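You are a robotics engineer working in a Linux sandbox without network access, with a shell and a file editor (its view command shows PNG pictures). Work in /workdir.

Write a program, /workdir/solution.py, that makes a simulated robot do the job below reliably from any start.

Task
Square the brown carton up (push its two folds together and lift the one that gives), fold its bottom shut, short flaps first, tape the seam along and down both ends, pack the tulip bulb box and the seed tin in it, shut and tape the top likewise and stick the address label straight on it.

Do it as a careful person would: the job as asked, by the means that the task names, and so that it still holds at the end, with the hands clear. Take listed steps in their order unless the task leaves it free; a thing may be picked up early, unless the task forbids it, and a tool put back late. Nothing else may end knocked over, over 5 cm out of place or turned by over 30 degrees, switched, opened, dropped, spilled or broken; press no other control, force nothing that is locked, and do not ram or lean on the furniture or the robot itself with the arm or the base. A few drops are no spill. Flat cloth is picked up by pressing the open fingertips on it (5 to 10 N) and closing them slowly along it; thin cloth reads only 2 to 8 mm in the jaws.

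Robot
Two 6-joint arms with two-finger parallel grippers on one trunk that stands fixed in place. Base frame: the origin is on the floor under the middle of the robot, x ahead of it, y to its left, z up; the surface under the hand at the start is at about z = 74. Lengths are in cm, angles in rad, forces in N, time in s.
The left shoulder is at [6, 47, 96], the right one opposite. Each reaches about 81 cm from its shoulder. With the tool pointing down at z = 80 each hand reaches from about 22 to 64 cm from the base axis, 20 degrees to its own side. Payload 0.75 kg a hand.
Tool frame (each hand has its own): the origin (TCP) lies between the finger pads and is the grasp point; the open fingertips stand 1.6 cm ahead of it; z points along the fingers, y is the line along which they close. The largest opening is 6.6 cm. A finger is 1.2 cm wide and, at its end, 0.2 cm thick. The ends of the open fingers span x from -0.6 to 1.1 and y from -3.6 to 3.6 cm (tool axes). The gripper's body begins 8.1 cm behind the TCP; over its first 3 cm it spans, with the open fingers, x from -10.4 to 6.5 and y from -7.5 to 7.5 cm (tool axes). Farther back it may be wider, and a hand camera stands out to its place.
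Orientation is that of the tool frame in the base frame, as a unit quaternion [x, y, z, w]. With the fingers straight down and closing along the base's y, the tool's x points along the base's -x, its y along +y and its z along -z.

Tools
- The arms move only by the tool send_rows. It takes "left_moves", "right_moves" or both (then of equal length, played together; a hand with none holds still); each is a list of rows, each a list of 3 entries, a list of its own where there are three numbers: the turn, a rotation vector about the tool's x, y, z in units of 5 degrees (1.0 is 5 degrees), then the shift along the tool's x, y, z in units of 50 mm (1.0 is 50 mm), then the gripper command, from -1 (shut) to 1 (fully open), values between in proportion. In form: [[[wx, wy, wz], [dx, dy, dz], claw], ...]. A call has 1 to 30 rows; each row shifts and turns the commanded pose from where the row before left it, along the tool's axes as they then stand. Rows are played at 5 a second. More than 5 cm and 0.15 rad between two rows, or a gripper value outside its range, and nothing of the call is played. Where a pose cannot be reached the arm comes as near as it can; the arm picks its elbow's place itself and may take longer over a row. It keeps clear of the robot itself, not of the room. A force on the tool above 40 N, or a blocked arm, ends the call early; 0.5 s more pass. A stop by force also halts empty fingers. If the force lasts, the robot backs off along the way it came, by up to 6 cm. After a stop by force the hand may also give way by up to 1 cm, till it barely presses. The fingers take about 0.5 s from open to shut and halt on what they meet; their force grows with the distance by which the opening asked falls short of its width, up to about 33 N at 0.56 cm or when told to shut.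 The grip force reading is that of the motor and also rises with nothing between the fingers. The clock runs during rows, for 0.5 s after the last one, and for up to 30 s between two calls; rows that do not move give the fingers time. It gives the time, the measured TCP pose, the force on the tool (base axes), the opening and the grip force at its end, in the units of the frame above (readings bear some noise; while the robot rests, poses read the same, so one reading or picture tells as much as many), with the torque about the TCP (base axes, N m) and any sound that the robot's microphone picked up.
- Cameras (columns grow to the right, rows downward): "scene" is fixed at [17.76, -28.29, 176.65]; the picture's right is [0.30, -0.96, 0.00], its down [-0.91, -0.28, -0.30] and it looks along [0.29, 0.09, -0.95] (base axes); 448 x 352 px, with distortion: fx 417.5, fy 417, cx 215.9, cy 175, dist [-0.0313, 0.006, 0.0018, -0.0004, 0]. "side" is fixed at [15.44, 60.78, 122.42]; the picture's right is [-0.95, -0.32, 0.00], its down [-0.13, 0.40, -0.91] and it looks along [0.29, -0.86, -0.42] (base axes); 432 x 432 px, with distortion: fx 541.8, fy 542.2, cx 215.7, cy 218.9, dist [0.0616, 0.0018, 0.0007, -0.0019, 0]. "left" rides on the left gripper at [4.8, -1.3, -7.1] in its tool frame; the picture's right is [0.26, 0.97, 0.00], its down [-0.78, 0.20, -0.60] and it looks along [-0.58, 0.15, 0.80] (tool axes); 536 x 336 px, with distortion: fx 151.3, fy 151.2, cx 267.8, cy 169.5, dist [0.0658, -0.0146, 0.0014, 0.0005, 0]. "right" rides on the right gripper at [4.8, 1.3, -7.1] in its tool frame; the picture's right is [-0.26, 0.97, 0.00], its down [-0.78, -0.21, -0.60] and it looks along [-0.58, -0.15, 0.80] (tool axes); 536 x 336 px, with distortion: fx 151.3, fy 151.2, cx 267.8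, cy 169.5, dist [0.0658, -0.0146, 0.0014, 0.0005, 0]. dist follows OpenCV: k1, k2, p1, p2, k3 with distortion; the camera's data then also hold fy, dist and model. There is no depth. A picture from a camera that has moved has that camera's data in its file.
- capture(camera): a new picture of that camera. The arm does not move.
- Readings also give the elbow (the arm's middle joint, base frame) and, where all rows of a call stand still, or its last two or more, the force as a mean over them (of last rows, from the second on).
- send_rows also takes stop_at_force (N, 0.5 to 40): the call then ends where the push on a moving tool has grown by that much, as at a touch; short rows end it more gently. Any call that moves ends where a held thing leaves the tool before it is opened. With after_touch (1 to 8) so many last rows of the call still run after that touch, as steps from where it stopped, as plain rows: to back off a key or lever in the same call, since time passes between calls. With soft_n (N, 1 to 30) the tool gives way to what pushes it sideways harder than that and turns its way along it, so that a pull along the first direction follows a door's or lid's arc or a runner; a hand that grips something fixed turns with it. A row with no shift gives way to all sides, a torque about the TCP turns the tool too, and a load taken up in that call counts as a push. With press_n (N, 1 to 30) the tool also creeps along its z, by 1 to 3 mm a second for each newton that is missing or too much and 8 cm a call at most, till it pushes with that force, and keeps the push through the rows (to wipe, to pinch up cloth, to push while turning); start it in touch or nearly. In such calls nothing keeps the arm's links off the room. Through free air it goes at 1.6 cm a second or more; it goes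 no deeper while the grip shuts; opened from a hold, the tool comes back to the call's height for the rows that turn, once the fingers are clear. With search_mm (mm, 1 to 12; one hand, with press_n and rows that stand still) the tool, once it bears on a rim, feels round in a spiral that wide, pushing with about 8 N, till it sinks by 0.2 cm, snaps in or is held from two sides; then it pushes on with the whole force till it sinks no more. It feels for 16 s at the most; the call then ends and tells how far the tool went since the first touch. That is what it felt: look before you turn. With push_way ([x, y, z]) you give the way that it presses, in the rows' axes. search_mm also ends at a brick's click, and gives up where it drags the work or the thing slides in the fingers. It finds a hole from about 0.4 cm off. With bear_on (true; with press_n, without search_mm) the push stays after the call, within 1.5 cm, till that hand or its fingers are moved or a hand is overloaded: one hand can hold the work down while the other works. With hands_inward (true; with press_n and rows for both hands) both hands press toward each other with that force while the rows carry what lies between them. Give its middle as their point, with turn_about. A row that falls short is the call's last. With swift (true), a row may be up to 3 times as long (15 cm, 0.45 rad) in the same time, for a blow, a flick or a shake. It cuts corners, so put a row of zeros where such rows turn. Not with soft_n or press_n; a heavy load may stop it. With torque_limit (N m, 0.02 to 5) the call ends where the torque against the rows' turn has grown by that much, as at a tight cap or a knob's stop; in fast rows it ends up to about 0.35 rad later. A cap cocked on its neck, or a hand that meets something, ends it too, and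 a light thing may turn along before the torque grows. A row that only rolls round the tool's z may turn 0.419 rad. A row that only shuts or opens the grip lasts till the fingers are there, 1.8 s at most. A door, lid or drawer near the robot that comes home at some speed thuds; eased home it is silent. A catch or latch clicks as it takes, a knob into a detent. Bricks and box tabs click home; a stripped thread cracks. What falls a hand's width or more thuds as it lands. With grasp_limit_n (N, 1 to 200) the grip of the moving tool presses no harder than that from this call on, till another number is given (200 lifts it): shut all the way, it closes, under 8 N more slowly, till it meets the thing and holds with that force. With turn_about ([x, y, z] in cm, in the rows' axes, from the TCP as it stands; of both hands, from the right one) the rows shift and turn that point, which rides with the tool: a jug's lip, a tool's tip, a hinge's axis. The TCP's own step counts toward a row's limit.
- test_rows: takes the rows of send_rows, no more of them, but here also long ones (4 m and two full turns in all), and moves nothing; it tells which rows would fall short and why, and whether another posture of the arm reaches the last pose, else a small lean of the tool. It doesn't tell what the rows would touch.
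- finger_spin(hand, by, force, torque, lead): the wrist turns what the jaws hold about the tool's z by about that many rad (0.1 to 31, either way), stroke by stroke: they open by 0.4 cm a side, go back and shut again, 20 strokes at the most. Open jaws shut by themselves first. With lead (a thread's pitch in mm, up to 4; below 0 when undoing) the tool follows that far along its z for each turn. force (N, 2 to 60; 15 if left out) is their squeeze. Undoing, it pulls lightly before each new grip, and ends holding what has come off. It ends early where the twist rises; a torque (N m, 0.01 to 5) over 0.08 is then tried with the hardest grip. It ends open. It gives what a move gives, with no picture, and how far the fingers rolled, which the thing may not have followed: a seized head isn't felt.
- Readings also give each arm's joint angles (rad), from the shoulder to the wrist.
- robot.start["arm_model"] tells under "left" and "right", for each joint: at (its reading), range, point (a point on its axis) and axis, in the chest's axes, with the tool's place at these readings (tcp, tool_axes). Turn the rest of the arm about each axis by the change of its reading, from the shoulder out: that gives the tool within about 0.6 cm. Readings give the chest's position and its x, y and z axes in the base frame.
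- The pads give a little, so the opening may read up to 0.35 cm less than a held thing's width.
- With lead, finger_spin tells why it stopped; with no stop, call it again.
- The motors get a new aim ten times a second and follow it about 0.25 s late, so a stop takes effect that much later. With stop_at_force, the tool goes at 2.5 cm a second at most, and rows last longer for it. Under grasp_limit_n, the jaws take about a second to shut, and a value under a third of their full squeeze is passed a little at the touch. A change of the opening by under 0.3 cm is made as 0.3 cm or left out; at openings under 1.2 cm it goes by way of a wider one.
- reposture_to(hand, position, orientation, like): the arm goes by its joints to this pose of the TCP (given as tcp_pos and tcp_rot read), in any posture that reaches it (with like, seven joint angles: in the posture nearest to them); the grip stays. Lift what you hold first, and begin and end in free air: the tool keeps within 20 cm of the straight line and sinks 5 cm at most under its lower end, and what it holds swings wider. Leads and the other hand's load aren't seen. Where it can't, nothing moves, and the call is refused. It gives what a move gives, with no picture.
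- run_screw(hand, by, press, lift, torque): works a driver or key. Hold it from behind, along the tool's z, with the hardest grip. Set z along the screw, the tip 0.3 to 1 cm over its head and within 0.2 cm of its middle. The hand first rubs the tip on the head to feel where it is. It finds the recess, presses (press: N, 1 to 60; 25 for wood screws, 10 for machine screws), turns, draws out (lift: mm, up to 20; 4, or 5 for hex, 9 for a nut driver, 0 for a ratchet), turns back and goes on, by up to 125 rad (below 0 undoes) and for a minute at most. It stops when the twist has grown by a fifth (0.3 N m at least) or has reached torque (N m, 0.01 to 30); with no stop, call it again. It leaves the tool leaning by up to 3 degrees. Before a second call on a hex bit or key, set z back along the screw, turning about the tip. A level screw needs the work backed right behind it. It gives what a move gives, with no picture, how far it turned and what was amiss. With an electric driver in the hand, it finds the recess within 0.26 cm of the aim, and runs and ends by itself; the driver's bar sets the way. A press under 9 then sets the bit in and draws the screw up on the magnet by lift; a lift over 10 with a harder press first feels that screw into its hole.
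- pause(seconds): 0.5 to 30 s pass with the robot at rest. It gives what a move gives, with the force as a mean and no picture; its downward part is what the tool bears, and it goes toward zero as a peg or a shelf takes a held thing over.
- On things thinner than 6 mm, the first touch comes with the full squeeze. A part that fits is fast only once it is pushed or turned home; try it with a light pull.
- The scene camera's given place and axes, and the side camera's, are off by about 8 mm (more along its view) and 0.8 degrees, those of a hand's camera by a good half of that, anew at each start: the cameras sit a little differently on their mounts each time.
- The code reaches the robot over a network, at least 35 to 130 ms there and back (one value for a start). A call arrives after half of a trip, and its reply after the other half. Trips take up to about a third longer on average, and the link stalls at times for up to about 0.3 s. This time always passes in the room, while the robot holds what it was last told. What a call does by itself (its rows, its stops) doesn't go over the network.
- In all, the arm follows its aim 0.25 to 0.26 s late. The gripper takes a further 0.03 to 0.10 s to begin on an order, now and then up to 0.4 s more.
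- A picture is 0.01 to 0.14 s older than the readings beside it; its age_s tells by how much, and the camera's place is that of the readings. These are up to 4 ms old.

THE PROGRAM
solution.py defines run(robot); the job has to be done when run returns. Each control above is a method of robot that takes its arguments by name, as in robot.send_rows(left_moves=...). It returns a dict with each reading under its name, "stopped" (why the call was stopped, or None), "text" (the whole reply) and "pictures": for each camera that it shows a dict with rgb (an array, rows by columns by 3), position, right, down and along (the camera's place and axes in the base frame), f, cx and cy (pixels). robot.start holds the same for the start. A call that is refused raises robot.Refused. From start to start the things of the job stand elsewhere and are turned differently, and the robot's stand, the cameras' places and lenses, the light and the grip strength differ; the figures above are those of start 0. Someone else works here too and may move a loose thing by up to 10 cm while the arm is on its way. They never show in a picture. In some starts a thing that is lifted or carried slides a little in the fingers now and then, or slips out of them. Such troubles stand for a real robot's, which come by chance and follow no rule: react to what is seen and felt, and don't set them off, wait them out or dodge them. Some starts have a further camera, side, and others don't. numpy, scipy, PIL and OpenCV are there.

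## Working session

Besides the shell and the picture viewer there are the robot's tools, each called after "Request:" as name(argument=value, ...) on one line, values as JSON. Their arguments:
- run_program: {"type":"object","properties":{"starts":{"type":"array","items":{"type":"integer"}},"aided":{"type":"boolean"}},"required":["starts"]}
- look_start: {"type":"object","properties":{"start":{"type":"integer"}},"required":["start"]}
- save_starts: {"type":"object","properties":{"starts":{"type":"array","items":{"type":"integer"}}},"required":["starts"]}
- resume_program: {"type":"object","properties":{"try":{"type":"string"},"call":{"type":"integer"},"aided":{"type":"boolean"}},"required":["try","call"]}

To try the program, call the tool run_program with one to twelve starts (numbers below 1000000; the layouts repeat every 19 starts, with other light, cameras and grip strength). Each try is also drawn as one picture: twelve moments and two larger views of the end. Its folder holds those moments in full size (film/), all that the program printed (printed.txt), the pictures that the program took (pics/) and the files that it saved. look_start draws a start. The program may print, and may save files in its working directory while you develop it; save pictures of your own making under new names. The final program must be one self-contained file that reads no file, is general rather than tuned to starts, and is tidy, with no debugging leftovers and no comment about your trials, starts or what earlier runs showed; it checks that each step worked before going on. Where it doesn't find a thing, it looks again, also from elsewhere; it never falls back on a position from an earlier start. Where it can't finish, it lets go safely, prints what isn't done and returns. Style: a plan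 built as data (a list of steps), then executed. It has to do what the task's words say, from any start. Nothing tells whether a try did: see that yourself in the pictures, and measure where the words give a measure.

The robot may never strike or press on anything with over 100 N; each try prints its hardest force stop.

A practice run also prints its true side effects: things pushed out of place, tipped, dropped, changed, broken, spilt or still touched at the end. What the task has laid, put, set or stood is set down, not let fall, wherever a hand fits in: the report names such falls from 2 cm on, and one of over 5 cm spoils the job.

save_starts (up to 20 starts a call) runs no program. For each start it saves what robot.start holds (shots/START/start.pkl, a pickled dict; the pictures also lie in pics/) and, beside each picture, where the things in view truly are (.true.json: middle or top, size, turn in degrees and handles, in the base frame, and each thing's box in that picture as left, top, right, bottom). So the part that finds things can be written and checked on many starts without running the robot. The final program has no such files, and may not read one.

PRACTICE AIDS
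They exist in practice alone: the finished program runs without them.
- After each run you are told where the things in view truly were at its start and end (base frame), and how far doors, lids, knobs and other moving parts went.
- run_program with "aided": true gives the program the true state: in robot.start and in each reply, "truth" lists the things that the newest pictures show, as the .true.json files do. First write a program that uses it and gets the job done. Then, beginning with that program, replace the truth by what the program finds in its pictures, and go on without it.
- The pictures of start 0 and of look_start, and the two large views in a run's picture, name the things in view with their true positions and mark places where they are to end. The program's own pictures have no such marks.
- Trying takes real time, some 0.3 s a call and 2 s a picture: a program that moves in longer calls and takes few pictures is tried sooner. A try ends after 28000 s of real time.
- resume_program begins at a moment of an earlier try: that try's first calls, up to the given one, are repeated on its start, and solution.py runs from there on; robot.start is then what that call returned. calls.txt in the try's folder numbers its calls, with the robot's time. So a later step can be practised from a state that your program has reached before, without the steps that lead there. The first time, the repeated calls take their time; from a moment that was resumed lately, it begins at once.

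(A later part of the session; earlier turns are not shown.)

Request:
run_program(starts=[99,101,102,104,105,110,115,127,131,135], aided=true)

```text
start 99: the program ran to its end; ended at 807 s after 401 calls; force stops 0; side effects: none; picture: runs/126_start99/film.png
truly, at the start (base frame, cm): brown carton middle [36.9, -9.4, 74.2], turned -96.0 degrees; tulip bulb box middle [34.3, 11.4, 77.5], turned -30.0 degrees; brown carton inside top [32.4, -8.9, 81.8], turned -96.0 degrees; seed tin middle [30.4, 23.0, 77.7], turned 141.0 degrees; address label middle [55.1, 17.2, 81.5], turned -88.0 degrees; brown carton left wall middle [37.2, -6.4, 74.8], turned to 2.0 degrees (shut 90.0, open 0.0); brown carton left bottom flap middle [28.8, -5.5, 74.8], turned to 0.0 degrees (shut 90.0, open 0.0); brown carton front bottom flap middle [28.0, -8.4, 74.2], turned to 0.0 degrees (shut 90.0, open 0.0); brown carton left top flap middle [45.6, -7.3, 74.8], turned to 0.0 degrees (shut 90.0, open 0.0); brown carton front top flap middle [45.7, -10.3, 74.2], turned to 0.0 degrees (shut 90.0, open 0.0); brown carton back wall middle [35.3, -24.3, 75.1], turned to 178.0 degrees (shut 90.0, open 0.0); brown carton back bottom flap middle [26.4, -23.3, 75.1], turned to 0.0 degrees (shut 90.0, open 0.0); brown carton back top flap middle [44.1, -25.2, 75.1], turned to 0.0 degrees (shut 90.0, open 0.0); label feeder middle [57.7, 17.3, 77.7], turned -88.0 degrees
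truly, at the end (base frame, cm): brown carton middle [30.7, -13.3, 86.6], turned -60.0 degrees; tulip bulb box middle [43.3, 32.5, 77.5], turned -30.0 degrees; brown carton inside top [37.3, -9.4, 91.1], turned -60.0 degrees; seed tin middle [29.3, 30.2, 77.7], turned 141.0 degrees; address label middle [55.1, 17.2, 81.5], turned -88.0 degrees; red tape gun middle [36.4, -36.8, 78.9], turned -117.0 degrees
truly, parts that move: brown carton left wall turns from 90 (shut) to 0 (open) degrees: 2 at the start, 2 to 135 on the way, 87.9 at the end; brown carton left bottom flap turns from 90 (shut) to 0 (open) degrees: 0 at the start, 0 to 93.9 on the way, 88.6 at the end; brown carton front bottom flap turns from 90 (shut) to 0 (open) degrees: 0 at the start, 0 to 90.3 on the way, 52.4 at the end; brown carton left top flap turns from 90 (shut) to 0 (open) degrees: 0 at the start, 0 to 0 on the way, 0 at the end; brown carton front top flap turns from 90 (shut) to 0 (open) degrees: 0 at the start, 0 to 3.4 on the way, 1.2 at the end; brown carton back wall turns from 90 (shut) to 0 (open) degrees: 178 at the start, 45 to 178 on the way, 92.1 at the end; brown carton back bottom flap turns from 90 (shut) to 0 (open) degrees: 0 at the start, -6.1 to 90.6 on the way, 53 at the end; brown carton back top flap turns from 90 (shut) to 0 (open) degrees: 0 at the start, -0.3 to 2.9 on the way, 0.6 at the end
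Trouble with 'take the tape gun': dropped
Trouble with 'take the tape gun': dropped
Trouble with 'take the tape gun': dropped
Trouble with 'take the tape gun': the tape gun stands on edge
Trouble with 'take the tape gun': the tape gun stands on edge
Trouble with 'take the tape gun': the tape gun stands on edge
Trouble with 'take the tape gun': the tape gun stands on edge
Trouble with 'take the tape gun': the tape gun stands on edge
GAVE UP at 11

start 101: the program ran to its end; ended at 679 s after 371 calls; force stops 0; side effects: none; picture: runs/126_start101/film.png
truly, at the start (base frame, cm): brown carton middle [36.5, -21.0, 74.2], turned -82.0 degrees; tulip bulb box middle [28.7, 4.3, 77.5], turned -4.0 degrees; brown carton inside top [32.1, -21.6, 81.8], turned -82.0 degrees; seed tin middle [24.1, 14.9, 77.7], turned 22.0 degrees; address label middle [47.0, 12.0, 81.5], turned -66.0 degrees; brown carton left wall middle [36.1, -18.0, 74.8], turned to 2.0 degrees (shut 90.0, open 0.0); brown carton left bottom flap middle [27.7, -19.2, 74.8], turned to 0.0 degrees (shut 90.0, open 0.0); brown carton left top flap middle [44.5, -16.8, 74.8], turned to 0.0 degrees (shut 90.0, open 0.0); brown carton front bottom flap middle [27.7, -22.2, 74.2], turned to 0.0 degrees (shut 90.0, open 0.0); brown carton front top flap middle [45.3, -19.7, 74.2], turned to 0.0 degrees (shut 90.0, open 0.0); brown carton back wall middle [38.6, -35.8, 75.1], turned to 178.0 degrees (shut 90.0, open 0.0); brown carton back bottom flap middle [29.8, -37.0, 75.1], turned to 0.0 degrees (shut 90.0, open 0.0); brown carton back top flap middle [47.4, -34.6, 75.1], turned to 0.0 degrees (shut 90.0, open 0.0); label feeder middle [49.3, 13.1, 77.7], turned -66.0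 degrees; leaflet middle [71.9, -15.9, 87.3], turned -93.0 degrees; red tape gun middle [37.9, -54.7, 76.9], turned -5.0 degrees
truly, at the end (base frame, cm): brown carton middle [30.5, -12.3, 86.6], turned -65.0 degrees; tulip bulb box middle [37.3, 30.4, 77.5], turned -3.0 degrees; brown carton inside top [37.4, -9.0, 91.1], turned -65.0 degrees; seed tin middle [23.7, 27.7, 77.7], turned 20.0 degrees; address label middle [47.0, 12.0, 81.5], turned -66.0 degrees; red tape gun middle [25.3, -50.6, 76.7], turned 97.0 degrees
truly, parts that move: brown carton left wall turns from 90 (shut) to 0 (open) degrees: 2 at the start, 2 to 134.9 on the way, 88.2 at the end; brown carton left bottom flap turns from 90 (shut) to 0 (open) degrees: 0 at the start, 0 to 99.4 on the way, 88.4 at the end; brown carton left top flap turns from 90 (shut) to 0 (open) degrees: 0 at the start, 0 to 0 on the way, 0 at the end; brown carton front bottom flap turns from 90 (shut) to 0 (open) degrees: 0 at the start, -0.8 to 90.3 on the way, 52.6 at the end; brown carton front top flap turns from 90 (shut) to 0 (open) degrees: 0 at the start, 0 to 2.8 on the way, 1 at the end; brown carton back wall turns from 90 (shut) to 0 (open) degrees: 178 at the start, 45.1 to 178 on the way, 91.8 at the end; brown carton back bottom flap turns from 90 (shut) to 0 (open) degrees: 0 at the start, -10.7 to 90.4 on the way, 53 at the end; brown carton back top flap turns from 90 (shut) to 0 (open) degrees: 0 at the start, -1.7 to 0.8 on the way, -0.1 at the end
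Trouble with 'take the tape gun': dropped
Trouble with 'take the tape gun': the right hand cannot work at [ 25. -59.  97.]
Trouble with 'take the tape gun': the right hand cannot work at [ 25. -59.  97.]
Trouble with 'take the tape gun': the right hand cannot work at [ 25. -59.  97.]
Trouble with 'take the tape gun': the right hand cannot work at [ 25. -59.  97.]
Trouble with 'take the tape gun': the right hand cannot work at [ 25. -59.  97.]
Trouble with 'take the tape gun': the right hand cannot work at [ 25. -59.  97.]
Trouble with 'take the tape gun': the right hand cannot work at [ 25. -59.  97.]
GAVE UP at 11

start 102: the program ran to its end; ended at 928 s after 516 calls; force stops 0; side effects: none; picture: runs/126_start102/film.png
truly, at the start (base frame, cm): brown carton middle [35.8, -10.6, 74.2], turned -88.0 degrees; tulip bulb box middle [29.3, 10.2, 77.5], turned 1.0 degrees; brown carton inside top [31.4, -10.8, 81.8], turned -88.0 degrees; seed tin middle [27.2, 18.5, 77.7], turned -98.0 degrees; address label middle [48.2, 11.4, 81.5], turned -112.0 degrees; brown carton left wall middle [35.7, -7.6, 74.8], turned to 2.0 degrees (shut 90.0, open 0.0); brown carton left top flap middle [44.2, -7.2, 74.8], turned to 0.0 degrees (shut 90.0, open 0.0); brown carton front top flap middle [44.7, -10.2, 74.2], turned to 0.0 degrees (shut 90.0, open 0.0); brown carton back wall middle [36.4, -25.6, 75.1], turned to 178.0 degrees (shut 90.0, open 0.0); brown carton back top flap middle [45.3, -25.2, 75.1], turned to 0.0 degrees (shut 90.0, open 0.0); brown carton left bottom flap middle [27.2, -7.9, 74.8], turned to 0.0 degrees (shut 90.0, open 0.0); brown carton front bottom flap middle [26.9, -10.9, 74.2], turned to 0.0 degrees (shut 90.0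, open 0.0); brown carton right wall middle [36.5, -28.6, 74.4], turned to 2.0 degrees (shut 90.0, open 0.0); brown carton right top flap middle [45.0, -28.2, 74.4], turned to -0.0 degrees (shut 90.0, open 0.0); brown carton back bottom flap middle [27.5, -25.9, 75.1], turned to 0.0 degrees (shut 90.0, open 0.0); brown carton right bottom flap middle [28.0, -28.9, 74.4], turned to -0.0 degrees (shut 90.0, open 0.0)
truly, at the end (base frame, cm): brown carton middle [30.9, -15.0, 86.6], turned -56.0 degrees; tulip bulb box middle [39.4, 32.0, 77.5], turned 1.0 degrees; brown carton inside top [37.3, -10.7, 91.1], turned -56.0 degrees; seed tin middle [25.8, 32.0, 77.7], turned -98.0 degrees; address label middle [48.2, 11.4, 81.5], turned -112.0 degrees; red tape gun middle [35.3, -49.0, 76.9], turned 18.0 degrees
truly, parts that move: brown carton left wall turns from 90 (shut) to 0 (open) degrees: 2 at the start, 2 to 135 on the way, 87.5 at the end; brown carton left top flap turns from 90 (shut) to 0 (open) degrees: 0 at the start, 0 to 0 on the way, 0 at the end; brown carton front top flap turns from 90 (shut) to 0 (open) degrees: 0 at the start, 0 to 5.9 on the way, 1.7 at the end; brown carton back wall turns from 90 (shut) to 0 (open) degrees: 178 at the start, 45 to 178 on the way, 92.5 at the end; brown carton back top flap turns from 90 (shut) to 0 (open) degrees: 0 at the start, -0.9 to 4.1 on the way, 2 at the end; brown carton left bottom flap turns from 90 (shut) to 0 (open) degrees: 0 at the start, 0 to 97.4 on the way, 90 at the end; brown carton front bottom flap turns from 90 (shut) to 0 (open) degrees: 0 at the start, -7.9 to 90.3 on the way, 90.3 at the end; brown carton right wall turns from 90 (shut) to 0 (open) degrees: 2 at the start, 2 to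 135 on the way, 87.5 at the end
Trouble with 'put the tape gun back': dropped
Trouble with 'put the tape gun back': dropped
Trouble with 'put the tape gun back': the fingers missed the tape gun's handle
Trouble with 'put the tape gun back': the fingers missed the tape gun's handle
Trouble with 'put the tape gun back': dropped

start 104: the program ran to its end; ended at 896 s after 468 calls; force stops 0; side effects: none; picture: runs/126_start104/film.png
truly, at the start (base frame, cm): brown carton middle [37.6, -13.2, 74.2], turned -85.0 degrees; tulip bulb box middle [34.9, 6.6, 77.5], turned 53.0 degrees; brown carton inside top [33.2, -13.6, 81.8], turned -85.0 degrees; seed tin middle [35.6, 21.8, 77.7], turned -147.0 degrees; address label middle [51.4, 12.9, 81.5], turned -100.0 degrees; brown carton left bottom flap middle [28.9, -11.0, 74.8], turned to 0.0 degrees (shut 90.0, open 0.0); brown carton front bottom flap middle [28.8, -14.0, 74.2], turned to 0.0 degrees (shut 90.0, open 0.0); brown carton left wall middle [37.3, -10.2, 74.8], turned to 2.0 degrees (shut 90.0, open 0.0); label feeder middle [53.9, 12.5, 77.7], turned -100.0 degrees; brown carton back bottom flap middle [30.1, -29.0, 75.1], turned to 0.0 degrees (shut 90.0, open 0.0); brown carton back wall middle [39.0, -28.2, 75.1], turned to 178.0 degrees (shut 90.0, open 0.0); brown carton right bottom flap middle [30.8, -31.9, 74.4], turned to -0.0 degrees (shut 90.0, open 0.0); brown carton left top flap middle [45.8, -9.5, 74.8], turned to 0.0 degrees (shut 90.0, open 0.0); brown carton front top flap middle [46.5, -12.4, 74.2], turned to 0.0 degrees (shut 90.0, open 0.0); brown carton right wall middle [39.2, -31.2, 74.4], turned to 2.0 degrees (shut 90.0, open 0.0); brown carton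 back top flap middle [47.8, -27.4, 75.1], turned to 0.0 degrees (shut 90.0, open 0.0)
truly, at the end (base frame, cm): brown carton middle [29.3, -13.9, 86.6], turned -56.0 degrees; tulip bulb box middle [48.0, 27.6, 77.5], turned 22.0 degrees; brown carton inside top [35.7, -9.6, 91.1], turned -56.0 degrees; seed tin middle [34.0, 29.7, 77.7], turned -147.0 degrees; address label middle [51.4, 12.9, 81.5], turned -100.0 degrees
truly, parts that move: brown carton left bottom flap turns from 90 (shut) to 0 (open) degrees: 0 at the start, 0 to 92.1 on the way, 90 at the end; brown carton front bottom flap turns from 90 (shut) to 0 (open) degrees: 0 at the start, 0 to 90.3 on the way, 90.3 at the end; brown carton left wall turns from 90 (shut) to 0 (open) degrees: 2 at the start, 2 to 135 on the way, 88.3 at the end; brown carton back bottom flap turns from 90 (shut) to 0 (open) degrees: 0 at the start, -8.2 to 90.3 on the way, 90.2 at the end; brown carton back wall turns from 90 (shut) to 0 (open) degrees: 178 at the start, 45 to 178 on the way, 91.7 at the end; brown carton right bottom flap turns from 90 (shut) to 0 (open) degrees: -0 at the start, -0 to 133.2 on the way, 90 at the end; brown carton left top flap turns from 90 (shut) to 0 (open) degrees: 0 at the start, 0 to 0.1 on the way, 0.1 at the end; brown carton front top flap turns from 90 (shut) to 0 (open) degrees: 0 at the start, -1 to 3 on the way, 0.7 at the end
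Trouble with 'put the tape gun back': dropped
Trouble with 'put the tape gun back': the tape gun stands on edge
Trouble with 'put the tape gun back': the tape gun stands on edge
Trouble with 'put the tape gun back': the right hand cannot work at [ 69. -32.  94.]
Trouble with 'put the tape gun back': the right hand cannot work at [ 69. -32.  94.]
Trouble with 'put the tape gun back': the right hand cannot work at [ 69. -32.  94.]
Trouble with 'put the tape gun back': the right hand cannot work at [ 69. -32.  94.]
Trouble with 'put the tape gun back': the right hand cannot work at [ 69. -32.  94.]
GAVE UP at 13

start 105: the program ran to its end; ended at 1077 s after 542 calls; force stops 0; side effects: none; picture: runs/126_start105/film.png
truly, at the start (base frame, cm): brown carton middle [30.9, -13.8, 74.2], turned -74.0 degrees; tulip bulb box middle [30.0, 10.5, 77.5], turned 23.0 degrees; brown carton inside top [26.7, -15.0, 81.8], turned -74.0 degrees; seed tin middle [35.3, 21.9, 77.7], turned -112.0 degrees; address label middle [49.9, 14.2, 81.5], turned -83.0 degrees; brown carton left wall middle [30.1, -10.9, 74.8], turned to 2.0 degrees (shut 90.0, open 0.0); brown carton left bottom flap middle [21.9, -13.3, 74.8], turned to 0.0 degrees (shut 90.0, open 0.0); brown carton left top flap middle [38.3, -8.6, 74.8], turned to 0.0 degrees (shut 90.0, open 0.0); brown carton front bottom flap middle [22.4, -16.3, 74.2], turned to 0.0 degrees (shut 90.0, open 0.0); brown carton front top flap middle [39.5, -11.4, 74.2], turned to 0.0 degrees (shut 90.0, open 0.0); brown carton back wall middle [35.0, -28.3, 75.1], turned to 178.0 degrees (shut 90.0, open 0.0); label feeder middle [52.5, 14.5, 77.7], turned -83.0 degrees; brown carton back bottom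 flap middle [26.5, -30.7, 75.1], turned to 0.0 degrees (shut 90.0, open 0.0); brown carton back top flap middle [43.6, -25.8, 75.1], turned to 0.0 degrees (shut 90.0, open 0.0); brown carton right wall middle [35.9, -31.2, 74.4], turned to 2.0 degrees (shut 90.0, open 0.0); brown carton right bottom flap middle [27.7, -33.5, 74.4], turned to -0.0 degrees (shut 90.0, open 0.0)
truly, at the end (base frame, cm): brown carton middle [30.5, -15.5, 86.6], turned -58.0 degrees; tulip bulb box middle [27.7, 30.0, 77.5], turned 22.0 degrees; brown carton inside top [37.0, -11.4, 91.1], turned -58.0 degrees; seed tin middle [44.2, 28.0, 77.7], turned -111.0 degrees; address label middle [49.9, 14.2, 81.5], turned -83.0 degrees; red tape gun middle [47.9, -62.6, 78.9], turned 18.0 degrees
truly, parts that move: brown carton left wall turns from 90 (shut) to 0 (open) degrees: 2 at the start, 2 to 135 on the way, 88.5 at the end; brown carton left bottom flap turns from 90 (shut) to 0 (open) degrees: 0 at the start, 0 to 96.6 on the way, 90 at the end; brown carton left top flap turns from 90 (shut) to 0 (open) degrees: 0 at the start, 0 to 0 on the way, 0 at the end; brown carton front bottom flap turns from 90 (shut) to 0 (open) degrees: 0 at the start, 0 to 90.3 on the way, 90.3 at the end; brown carton front top flap turns from 90 (shut) to 0 (open) degrees: 0 at the start, 0 to 3.5 on the way, 1.6 at the end; brown carton back wall turns from 90 (shut) to 0 (open) degrees: 178 at the start, 45 to 178 on the way, 91.5 at the end; brown carton back bottom flap turns from 90 (shut) to 0 (open) degrees: 0 at the start, -6.7 to 90.3 on the way, 90.3 at the end; brown carton back top flap turns from 90 (shut) to 0 (open) degrees: 0 at the start, -0.1 to 2.6 on the way, 1.4 at the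 end
Trouble with 'put the tape gun back': dropped
Trouble with 'put the tape gun back': the tape gun stands on edge
Trouble with 'put the tape gun back': the tape gun stands on edge
Trouble with 'put the tape gun back': the tape gun stands on edge
Trouble with 'put the tape gun back': the tape gun stands on edge
Trouble with 'put the tape gun back': the tape gun stands on edge
Trouble with 'put the tape gun back': the tape gun stands on edge
Trouble with 'put the tape gun back': the tape gun stands on edge
GAVE UP at 13

start 110: the program ran to its end; ended at 1113 s after 581 calls; force stops 0; side effects: none; picture: runs/126_start110/film.png
truly, at the start (base frame, cm): tulip bulb box middle [43.5, 11.7, 77.5], turned 92.0 degrees; brown carton inside top [37.6, -9.8, 81.8], turned -109.0 degrees; seed tin middle [30.1, 19.5, 77.7], turned -98.0 degrees; address label middle [59.4, 8.2, 81.5], turned -101.0 degrees; brown carton back bottom flap middle [28.6, -22.5, 75.1], turned to 0.0 degrees (shut 90.0, open 0.0); brown carton front bottom flap middle [33.4, -8.4, 74.2], turned to 0.0 degrees (shut 90.0, open 0.0); brown carton left bottom flap middle [34.8, -5.6, 74.8], turned to 0.0 degrees (shut 90.0, open 0.0); brown carton back wall middle [37.0, -25.4, 75.1], turned to 178.0 degrees (shut 90.0, open 0.0); brown carton right bottom flap middle [27.9, -25.5, 74.4], turned to -0.0 degrees (shut 90.0, open 0.0); brown carton left wall middle [42.8, -8.4, 74.8], turned to 2.0 degrees (shut 90.0, open 0.0); brown carton right wall middle [36.0, -28.3, 74.4], turned to 2.0 degrees (shut 90.0, open 0.0); brown carton back top flap middle [45.4, -28.3, 75.1], turned to 0.0 degrees (shut 90.0, open 0.0); brown carton front top flap middle [50.2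, -14.1, 74.2], turned to 0.0 degrees (shut 90.0, open 0.0); brown carton left top flap middle [50.8, -11.2, 74.8], turned to 0.0 degrees (shut 90.0, open 0.0); brown carton right top flap middle [44.0, -31.0, 74.4], turned to -0.0 degrees (shut 90.0, open 0.0); label feeder middle [61.9, 7.7, 77.7], turned -101.0 degrees
truly, at the end (base frame, cm): brown carton middle [28.3, -12.2, 86.6], turned -56.0 degrees; tulip bulb box middle [52.5, 31.9, 77.5], turned 93.0 degrees; brown carton inside top [34.7, -7.9, 91.1], turned -56.0 degrees; seed tin middle [28.1, 30.2, 77.7], turned -101.0 degrees; address label middle [59.4, 8.2, 81.5], turned -101.0 degrees
truly, parts that move: brown carton back bottom flap turns from 90 (shut) to 0 (open) degrees: 0 at the start, -6.1 to 90.5 on the way, 90.3 at the end; brown carton front bottom flap turns from 90 (shut) to 0 (open) degrees: 0 at the start, 0 to 90.4 on the way, 90.4 at the end; brown carton left bottom flap turns from 90 (shut) to 0 (open) degrees: 0 at the start, 0 to 94.1 on the way, 90.1 at the end; brown carton back wall turns from 90 (shut) to 0 (open) degrees: 178 at the start, 45 to 178 on the way, 91.6 at the end; brown carton right bottom flap turns from 90 (shut) to 0 (open) degrees: -0 at the start, -0 to 143.4 on the way, 90.8 at the end; brown carton left wall turns from 90 (shut) to 0 (open) degrees: 2 at the start, 2 to 135 on the way, 88.4 at the end; brown carton right wall turns from 90 (shut) to 0 (open) degrees: 2 at the start, 2 to 135 on the way, 88.4 at the end; brown carton back top flap turns from 90 (shut) to 0 (open) degrees: 0 at the start, -0.4 to 2.1 on the way, 0.6 at the end
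Trouble with 'stand the seed tin out of the way': stopped in row 5 (left hand): the held thing left the tool; the commanded pose is now the measured one
Trouble with 'slide the flat carton to where there is room': the flat carton did not come along
Trouble with 'put the tape gun back': dropped
Trouble with 'put the tape gun back': the tape gun stands on edge
Trouble with 'put the tape gun back': the tape gun stands on edge
Trouble with 'put the tape gun back': the tape gun stands on edge
Trouble with 'put the tape gun back': the tape gun stands on edge
Trouble with 'put the tape gun back': the tape gun stands on edge
Trouble with 'put the tape gun back': dropped
Trouble with 'put the tape gun back': dropped
GAVE UP at 13

start 115: the program ran to its end; ended at 1060 s after 560 calls; force stops 0; side effects: none; picture: runs/126_start115/film.png
truly, at the start (base frame, cm): tulip bulb box middle [40.5, -3.3, 77.5], turned -2.0 degrees; brown carton inside top [40.5, -22.0, 81.8], turned -90.0 degrees; seed tin middle [47.4, 8.4, 77.7], turned -31.0 degrees; address label middle [59.0, 1.5, 81.5], turned -90.0 degrees; brown carton back wall middle [45.0, -37.0, 75.1], turned to 178.0 degrees (shut 90.0, open 0.0); brown carton right wall middle [45.0, -40.0, 74.4], turned to 2.0 degrees (shut 90.0, open 0.0); brown carton back bottom flap middle [36.1, -37.0, 75.1], turned to 0.0 degrees (shut 90.0, open 0.0); brown carton right bottom flap middle [36.5, -40.0, 74.4], turned to -0.0 degrees (shut 90.0, open 0.0); brown carton back top flap middle [53.9, -37.0, 75.1], turned to 0.0 degrees (shut 90.0, open 0.0); brown carton right top flap middle [53.5, -40.0, 74.4], turned to -0.0 degrees (shut 90.0, open 0.0); red tape gun middle [48.9, -60.1,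 76.9], turned 10.0 degrees; brown carton front bottom flap middle [36.1, -22.0, 74.2], turned to 0.0 degrees (shut 90.0, open 0.0); brown carton left wall middle [45.0, -19.0, 74.8], turned to 2.0 degrees (shut 90.0, open 0.0); brown carton front top flap middle [53.9, -22.0, 74.2], turned to 0.0 degrees (shut 90.0, open 0.0); brown carton left bottom flap middle [36.5, -19.0, 74.8], turned to 0.0 degrees (shut 90.0, open 0.0); brown carton left top flap middle [53.5, -19.0, 74.8], turned to 0.0 degrees (shut 90.0, open 0.0)
truly, at the end (base frame, cm): brown carton middle [21.5, 4.3, 86.0], turned -86.0 degrees; tulip bulb box middle [51.4, 20.6, 77.5], turned -1.0 degrees; brown carton inside top [29.0, 4.9, 90.8], turned -86.0 degrees; seed tin middle [47.5, 12.3, 77.7], turned -31.0 degrees; address label middle [59.0, 1.5, 81.5], turned -90.0 degrees; brown carton left wall middle [28.5, 15.2, 86.3], turned to 87.4 degrees (shut 90.0, open 0.0); brown carton left bottom flap middle [28.3, 11.4, 91.0], turned to 90.0 degrees (shut 90.0, open 0.0); brown carton left top flap middle [28.8, 15.2, 77.8], turned to 0.3 degrees (shut 90.0, open 0.0); brown carton front bottom flap middle [25.1, 4.6, 91.2], turned to 90.2 degrees (shut 90.0, open 0.0); brown carton back bottom flap middle [32.8, 4.5, 91.5], turned to 90.3 degrees (shut 90.0, open 0.0)
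truly, parts that move: brown carton back wall turns from 90 (shut) to 0 (open) degrees: 178 at the start, 45 to 178 on the way, 92.6 at the end; brown carton right wall turns from 90 (shut) to 0 (open) degrees: 2 at the start, 2 to 135 on the way, 87.4 at the end; brown carton back bottom flap turns from 90 (shut) to 0 (open) degrees: 0 at the start, -6.3 to 90.5 on the way, 90.3 at the end; brown carton right bottom flap turns from 90 (shut) to 0 (open) degrees: -0 at the start, -0 to 133.4 on the way, 90 at the end; brown carton back top flap turns from 90 (shut) to 0 (open) degrees: 0 at the start, -0.4 to 3.6 on the way, 0.6 at the end; brown carton right top flap turns from 90 (shut) to 0 (open) degrees: -0 at the start, -0 to 1.2 on the way, 0.3 at the end; brown carton front bottom flap turns from 90 (shut) to 0 (open) degrees: 0 at the start, 0 to 90.3 on the way, 90.2 at the end; brown carton left wall turns from 90 (shut) to 0 (open) degrees: 2 at the start, 2 to 135 on the way, 87.4 at the end
Trouble with 'take the tape gun': dropped
Trouble with 'take the tape gun': dropped
Trouble with 'take the tape gun': dropped
Trouble with 'put the tape gun back': dropped
Trouble with 'put the tape gun back': dropped
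Trouble with 'put the tape gun back': dropped

start 127: the program ran to its end; ended at 201 s after 119 calls; force stops 0; side effects: none; picture: runs/126_start127/film.png
truly, at the start (base frame, cm): brown carton middle [30.0, -22.0, 74.2], turned -90.0 degrees; tulip bulb box middle [24.3, -0.1, 77.5], turned -107.0 degrees; brown carton inside top [25.5, -22.0, 81.8], turned -90.0 degrees; seed tin middle [35.9, 10.0, 77.7], turned -171.0 degrees; address label middle [44.0, 1.5, 81.5], turned -90.0 degrees; label feeder middle [46.6, 1.5, 77.7], turned -90.0 degrees; brown carton left top flap middle [38.5, -19.0, 74.8], turned to 0.0 degrees (shut 90.0, open 0.0); brown carton left wall middle [30.0, -19.0, 74.8], turned to 2.0 degrees (shut 90.0, open 0.0); brown carton back wall middle [30.0, -37.0, 75.1], turned to 178.0 degrees (shut 90.0, open 0.0); brown carton back top flap middle [38.9, -37.0, 75.1], turned to 0.0 degrees (shut 90.0, open 0.0); brown carton right wall middle [30.0, -40.0, 74.4], turned to 2.0 degrees (shut 90.0, open 0.0); brown carton right top flap middle [38.5, -40.0, 74.4], turned to -0.0 degrees (shut 90.0, open 0.0); brown carton front top flap middle [38.9, -22.0, 74.2], turned to 0.0 degrees (shut 90.0, open 0.0); brown carton left bottom flap middle [21.5, -19.0, 74.8], turned to 0.0 degrees (shut 90.0, open 0.0); brown carton back bottom flap middle [21.1, -37.0, 75.1], turned to 0.0 degrees (shut 90.0, open 0.0); brown carton right bottom flap middle [21.5, -40.0, 74.4], turned to -0.0 degrees (shut 90.0, open 0.0)
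truly, at the end (base frame, cm): brown carton middle [30.0, -22.0, 74.2], turned -90.0 degrees; tulip bulb box middle [24.3, -0.1, 77.5], turned -107.0 degrees; brown carton inside top [25.5, -22.0, 81.8], turned -90.0 degrees; seed tin middle [35.9, 10.0, 77.7], turned -171.0 degrees; address label middle [44.0, 1.5, 81.5], turned -90.0 degrees; red tape gun middle [33.9, -60.1, 76.9], turned 10.0 degrees; brown carton right bottom flap middle [21.5, -40.0, 74.4], turned to -0.0 degrees (shut 90.0, open 0.0); brown carton back bottom flap middle [21.1, -37.0, 75.1], turned to 0.0 degrees (shut 90.0, open 0.0); brown carton right wall middle [30.0, -40.0, 74.4], turned to 2.0 degrees (shut 90.0, open 0.0); brown carton back wall middle [30.0, -37.0, 75.1], turned to 178.0 degrees (shut 90.0, open 0.0); brown carton right top flap middle [38.5, -40.0, 74.4], turned to -0.0 degrees (shut 90.0, open 0.0); brown carton back top flap middle [38.9, -37.0, 75.1], turned to 0.0 degrees (shut 90.0, open 0.0)
truly, parts that move: brown carton left top flap turns from 90 (shut) to 0 (open) degrees: 0 at the start, 0 to 0 on the way, 0 at the end; brown carton left wall turns from 90 (shut) to 0 (open) degrees: 2 at the start, 2 to 2 on the way, 2 at the end; brown carton back wall turns from 90 (shut) to 0 (open) degrees: 178 at the start, 178 to 178 on the way, 178 at the end; brown carton back top flap turns from 90 (shut) to 0 (open) degrees: 0 at the start, 0 to 0 on the way, 0 at the end; brown carton right wall turns from 90 (shut) to 0 (open) degrees: 2 at the start, 2 to 2 on the way, 2 at the end; brown carton right top flap turns from 90 (shut) to 0 (open) degrees: -0 at the start, -0 to -0 on the way, -0 at the end; brown carton front top flap turns from 90 (shut)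 to 0 (open) degrees: 0 at the start, 0 to 0 on the way, 0 at the end; brown carton left bottom flap turns from 90 (shut) to 0 (open) degrees: 0 at the start, 0 to 0 on the way, 0 at the end
Trouble with 'calibrate the arms': the right views disagree
Trouble with 'calibrate the arms': the right views disagree
GAVE UP at 0

start 131: the program ran to its end; ended at 924 s after 479 calls; force stops 0; side effects: none; picture: runs/126_start131/film.png
truly, at the start (base frame, cm): brown carton middle [30.2, -12.2, 74.2], turned -66.0 degrees; tulip bulb box middle [31.0, 6.0, 77.5], turned 15.0 degrees; brown carton inside top [26.1, -14.0, 81.8], turned -66.0 degrees; seed tin middle [22.3, 15.3, 77.7], turned -105.0 degrees; address label middle [36.1, 19.0, 81.5], turned -54.0 degrees; label feeder middle [38.2, 20.5, 77.7], turned -54.0 degrees; brown carton left wall middle [28.9, -9.5, 74.8], turned to 2.0 degrees (shut 90.0, open 0.0); brown carton left bottom flap middle [21.2, -12.9, 74.8], turned to 0.0 degrees (shut 90.0, open 0.0); brown carton front bottom flap middle [22.0, -15.8, 74.2], turned to 0.0 degrees (shut 90.0, open 0.0); brown carton left top flap middle [36.7, -6.0, 74.8], turned to 0.0 degrees (shut 90.0, open 0.0); brown carton front top flap middle [38.3, -8.6, 74.2], turned to 0.0 degrees (shut 90.0, open 0.0); brown carton back wall middle [36.2, -25.9, 75.1], turned to 178.0 degrees (shut 90.0, open 0.0); brown carton back bottom flap middle [28.1, -29.5, 75.1], turned to 0.0 degrees (shut 90.0, open 0.0); brown carton back top flap middle [44.4, -22.3, 75.1], turned to 0.0 degrees (shut 90.0, open 0.0); brown carton right wall middle [37.5, -28.7, 74.4], turned to 2.0 degrees (shut 90.0, open 0.0); brown carton right bottom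 flap middle [29.7, -32.1, 74.4], turned to -0.0 degrees (shut 90.0, open 0.0)
truly, at the end (base frame, cm): brown carton middle [31.5, -13.1, 86.6], turned -67.0 degrees; tulip bulb box middle [32.1, 34.0, 77.5], turned 15.0 degrees; brown carton inside top [38.6, -10.0, 91.1], turned -67.0 degrees; seed tin middle [23.9, 23.7, 77.7], turned -104.0 degrees; address label middle [36.1, 19.0, 81.5], turned -54.0 degrees; red tape gun middle [37.0, -52.8, 78.9], turned -17.0 degrees; label feeder middle [38.2, 20.5, 77.7], turned -54.0 degrees
truly, parts that move: brown carton left wall turns from 90 (shut) to 0 (open) degrees: 2 at the start, 2 to 135 on the way, 88.9 at the end; brown carton left bottom flap turns from 90 (shut) to 0 (open) degrees: 0 at the start, 0 to 95.7 on the way, 87.9 at the end; brown carton front bottom flap turns from 90 (shut) to 0 (open) degrees: 0 at the start, 0 to 90.3 on the way, 52.2 at the end; brown carton left top flap turns from 90 (shut) to 0 (open) degrees: 0 at the start, 0 to 0 on the way, 0 at the end; brown carton front top flap turns from 90 (shut) to 0 (open) degrees: 0 at the start, 0 to 2.9 on the way, 1.1 at the end; brown carton back wall turns from 90 (shut) to 0 (open) degrees: 178 at the start, 45 to 178 on the way, 91.1 at the end; brown carton back bottom flap turns from 90 (shut) to 0 (open) degrees: 0 at the start, -7.1 to 90.5 on the way, 52.9 at the end; brown carton back top flap turns from 90 (shut) to 0 (open) degrees: 0 at the start, -0.8 to 4.6 on the way, 1.5 at the end
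Trouble with 'slide the flat carton to where there is room': the flat carton did not come along
Trouble with 'slide the flat carton to where there is room': the flat carton did not come along
Trouble with 'take the tape gun': dropped
Trouble with 'take the tape gun': the tape gun stands on edge
Trouble with 'take the tape gun': the tape gun stands on edge
Trouble with 'take the tape gun': the tape gun stands on edge
Trouble with 'take the tape gun': the tape gun stands on edge
Trouble with 'take the tape gun': the tape gun stands on edge
Trouble with 'take the tape gun': the tape gun stands on edge
Trouble with 'take the tape gun': the tape gun stands on edge
GAVE UP at 11

start 135: the program ran to its end; ended at 356 s after 215 calls; force stops 3, the hardest at 49 N; side effects: none; picture: runs/126_start135/film.png
truly, at the start (base frame, cm): brown carton middle [38.5, -20.2, 74.2], turned -79.0 degrees; tulip bulb box middle [35.2, -0.4, 77.5], turned 172.0 degrees; brown carton inside top [34.1, -21.0, 81.8], turned -79.0 degrees; seed tin middle [40.1, 13.6, 77.7], turned 23.0 degrees; address label middle [47.0, 0.7, 81.5], turned -97.0 degrees; label feeder middle [49.6, 0.4, 77.7], turned -97.0 degrees; brown carton back wall middle [41.2, -34.9, 75.1], turned to 178.0 degrees (shut 90.0, open 0.0); brown carton back top flap middle [50.0, -33.3, 75.1], turned to 0.0 degrees (shut 90.0, open 0.0); brown carton right top flap middle [50.1, -36.4, 74.4], turned to -0.0 degrees (shut 90.0, open 0.0); brown carton left wall middle [38.0, -17.2, 74.8], turned to 2.0 degrees (shut 90.0, open 0.0); red tape gun middle [39.4, -52.8, 76.9], turned -2.0 degrees; brown carton back bottom flap middle [32.5, -36.6, 75.1], turned to 0.0 degrees (shut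 90.0, open 0.0); brown carton left top flap middle [46.3, -15.7, 74.8], turned to 0.0 degrees (shut 90.0, open 0.0); brown carton left bottom flap middle [29.6, -18.8, 74.8], turned to 0.0 degrees (shut 90.0, open 0.0); brown carton right bottom flap middle [33.4, -39.5, 74.4], turned to -0.0 degrees (shut 90.0, open 0.0); brown carton front top flap middle [47.2, -18.6, 74.2], turned to 0.0 degrees (shut 90.0, open 0.0)
truly, at the end (base frame, cm): brown carton middle [33.5, -16.3, 74.2], turned -95.0 degrees; tulip bulb box middle [43.4, 26.0, 77.5], turned 171.0 degrees; brown carton inside top [29.1, -15.9, 81.8], turned -95.0 degrees; seed tin middle [45.4, 16.3, 77.7], turned 23.0 degrees; address label middle [47.0, 0.7, 81.5], turned -97.0 degrees; red tape gun middle [39.4, -52.8, 76.9], turned -2.0 degrees; brown carton right bottom flap middle [23.4, -33.0, 77.0], turned to -0.0 degrees (shut 90.0, open 0.0); brown carton back bottom flap middle [23.4, -29.3, 80.2], turned to 0.0 degrees (shut 90.0, open 0.0); brown carton right wall middle [31.9, -33.8, 77.0], turned to 22.2 degrees (shut 90.0, open 0.0); brown carton back wall middle [32.2, -30.1, 80.2], turned to 157.8 degrees (shut 90.0, open 0.0)
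truly, parts that move: brown carton back wall turns from 90 (shut) to 0 (open) degrees: 178 at the start, 108.6 to 178 on the way, 157.8 at the end; brown carton back top flap turns from 90 (shut) to 0 (open) degrees: 0 at the start, 0 to 0 on the way, 0 at the end; brown carton right top flap turns from 90 (shut) to 0 (open) degrees: -0 at the start, -0 to -0 on the way, -0 at the end; brown carton left wall turns from 90 (shut) to 0 (open) degrees: 2 at the start, 2 to 71.4 on the way, 22.2 at the end; brown carton back bottom flap turns from 90 (shut) to 0 (open) degrees: 0 at the start, 0 to 0 on the way, 0 at the end; brown carton left top flap turns from 90 (shut) to 0 (open) degrees: 0 at the start, 0 to 0 on the way, 0 at the end; brown carton left bottom flap turns from 90 (shut) to 0 (open) degrees: 0 at the start, 0 to 0 on the way, 0 at the end; brown carton right bottom flap turns from 90 (shut) to 0 (open) degrees: -0 at the start, -0 to -0 on the way, -0 at the end
Trouble with 'square the carton up': stopped in row 3 (left hand): the force on the tool passed its limit at 42 N (the readings are from after the stop); the commanded pose is now the measured one
Trouble with 'square the carton up': stopped in row 3 (left hand): the force on the tool passed its limit at 42 N (the readings are from after the stop); the commanded pose is now the measured one
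Trouble with 'square the carton up': stopped in row 3 (left hand): the force on the tool passed its limit at 49 N (the readings are from after the stop); the commanded pose is now the measured one
GAVE UP at 6
```

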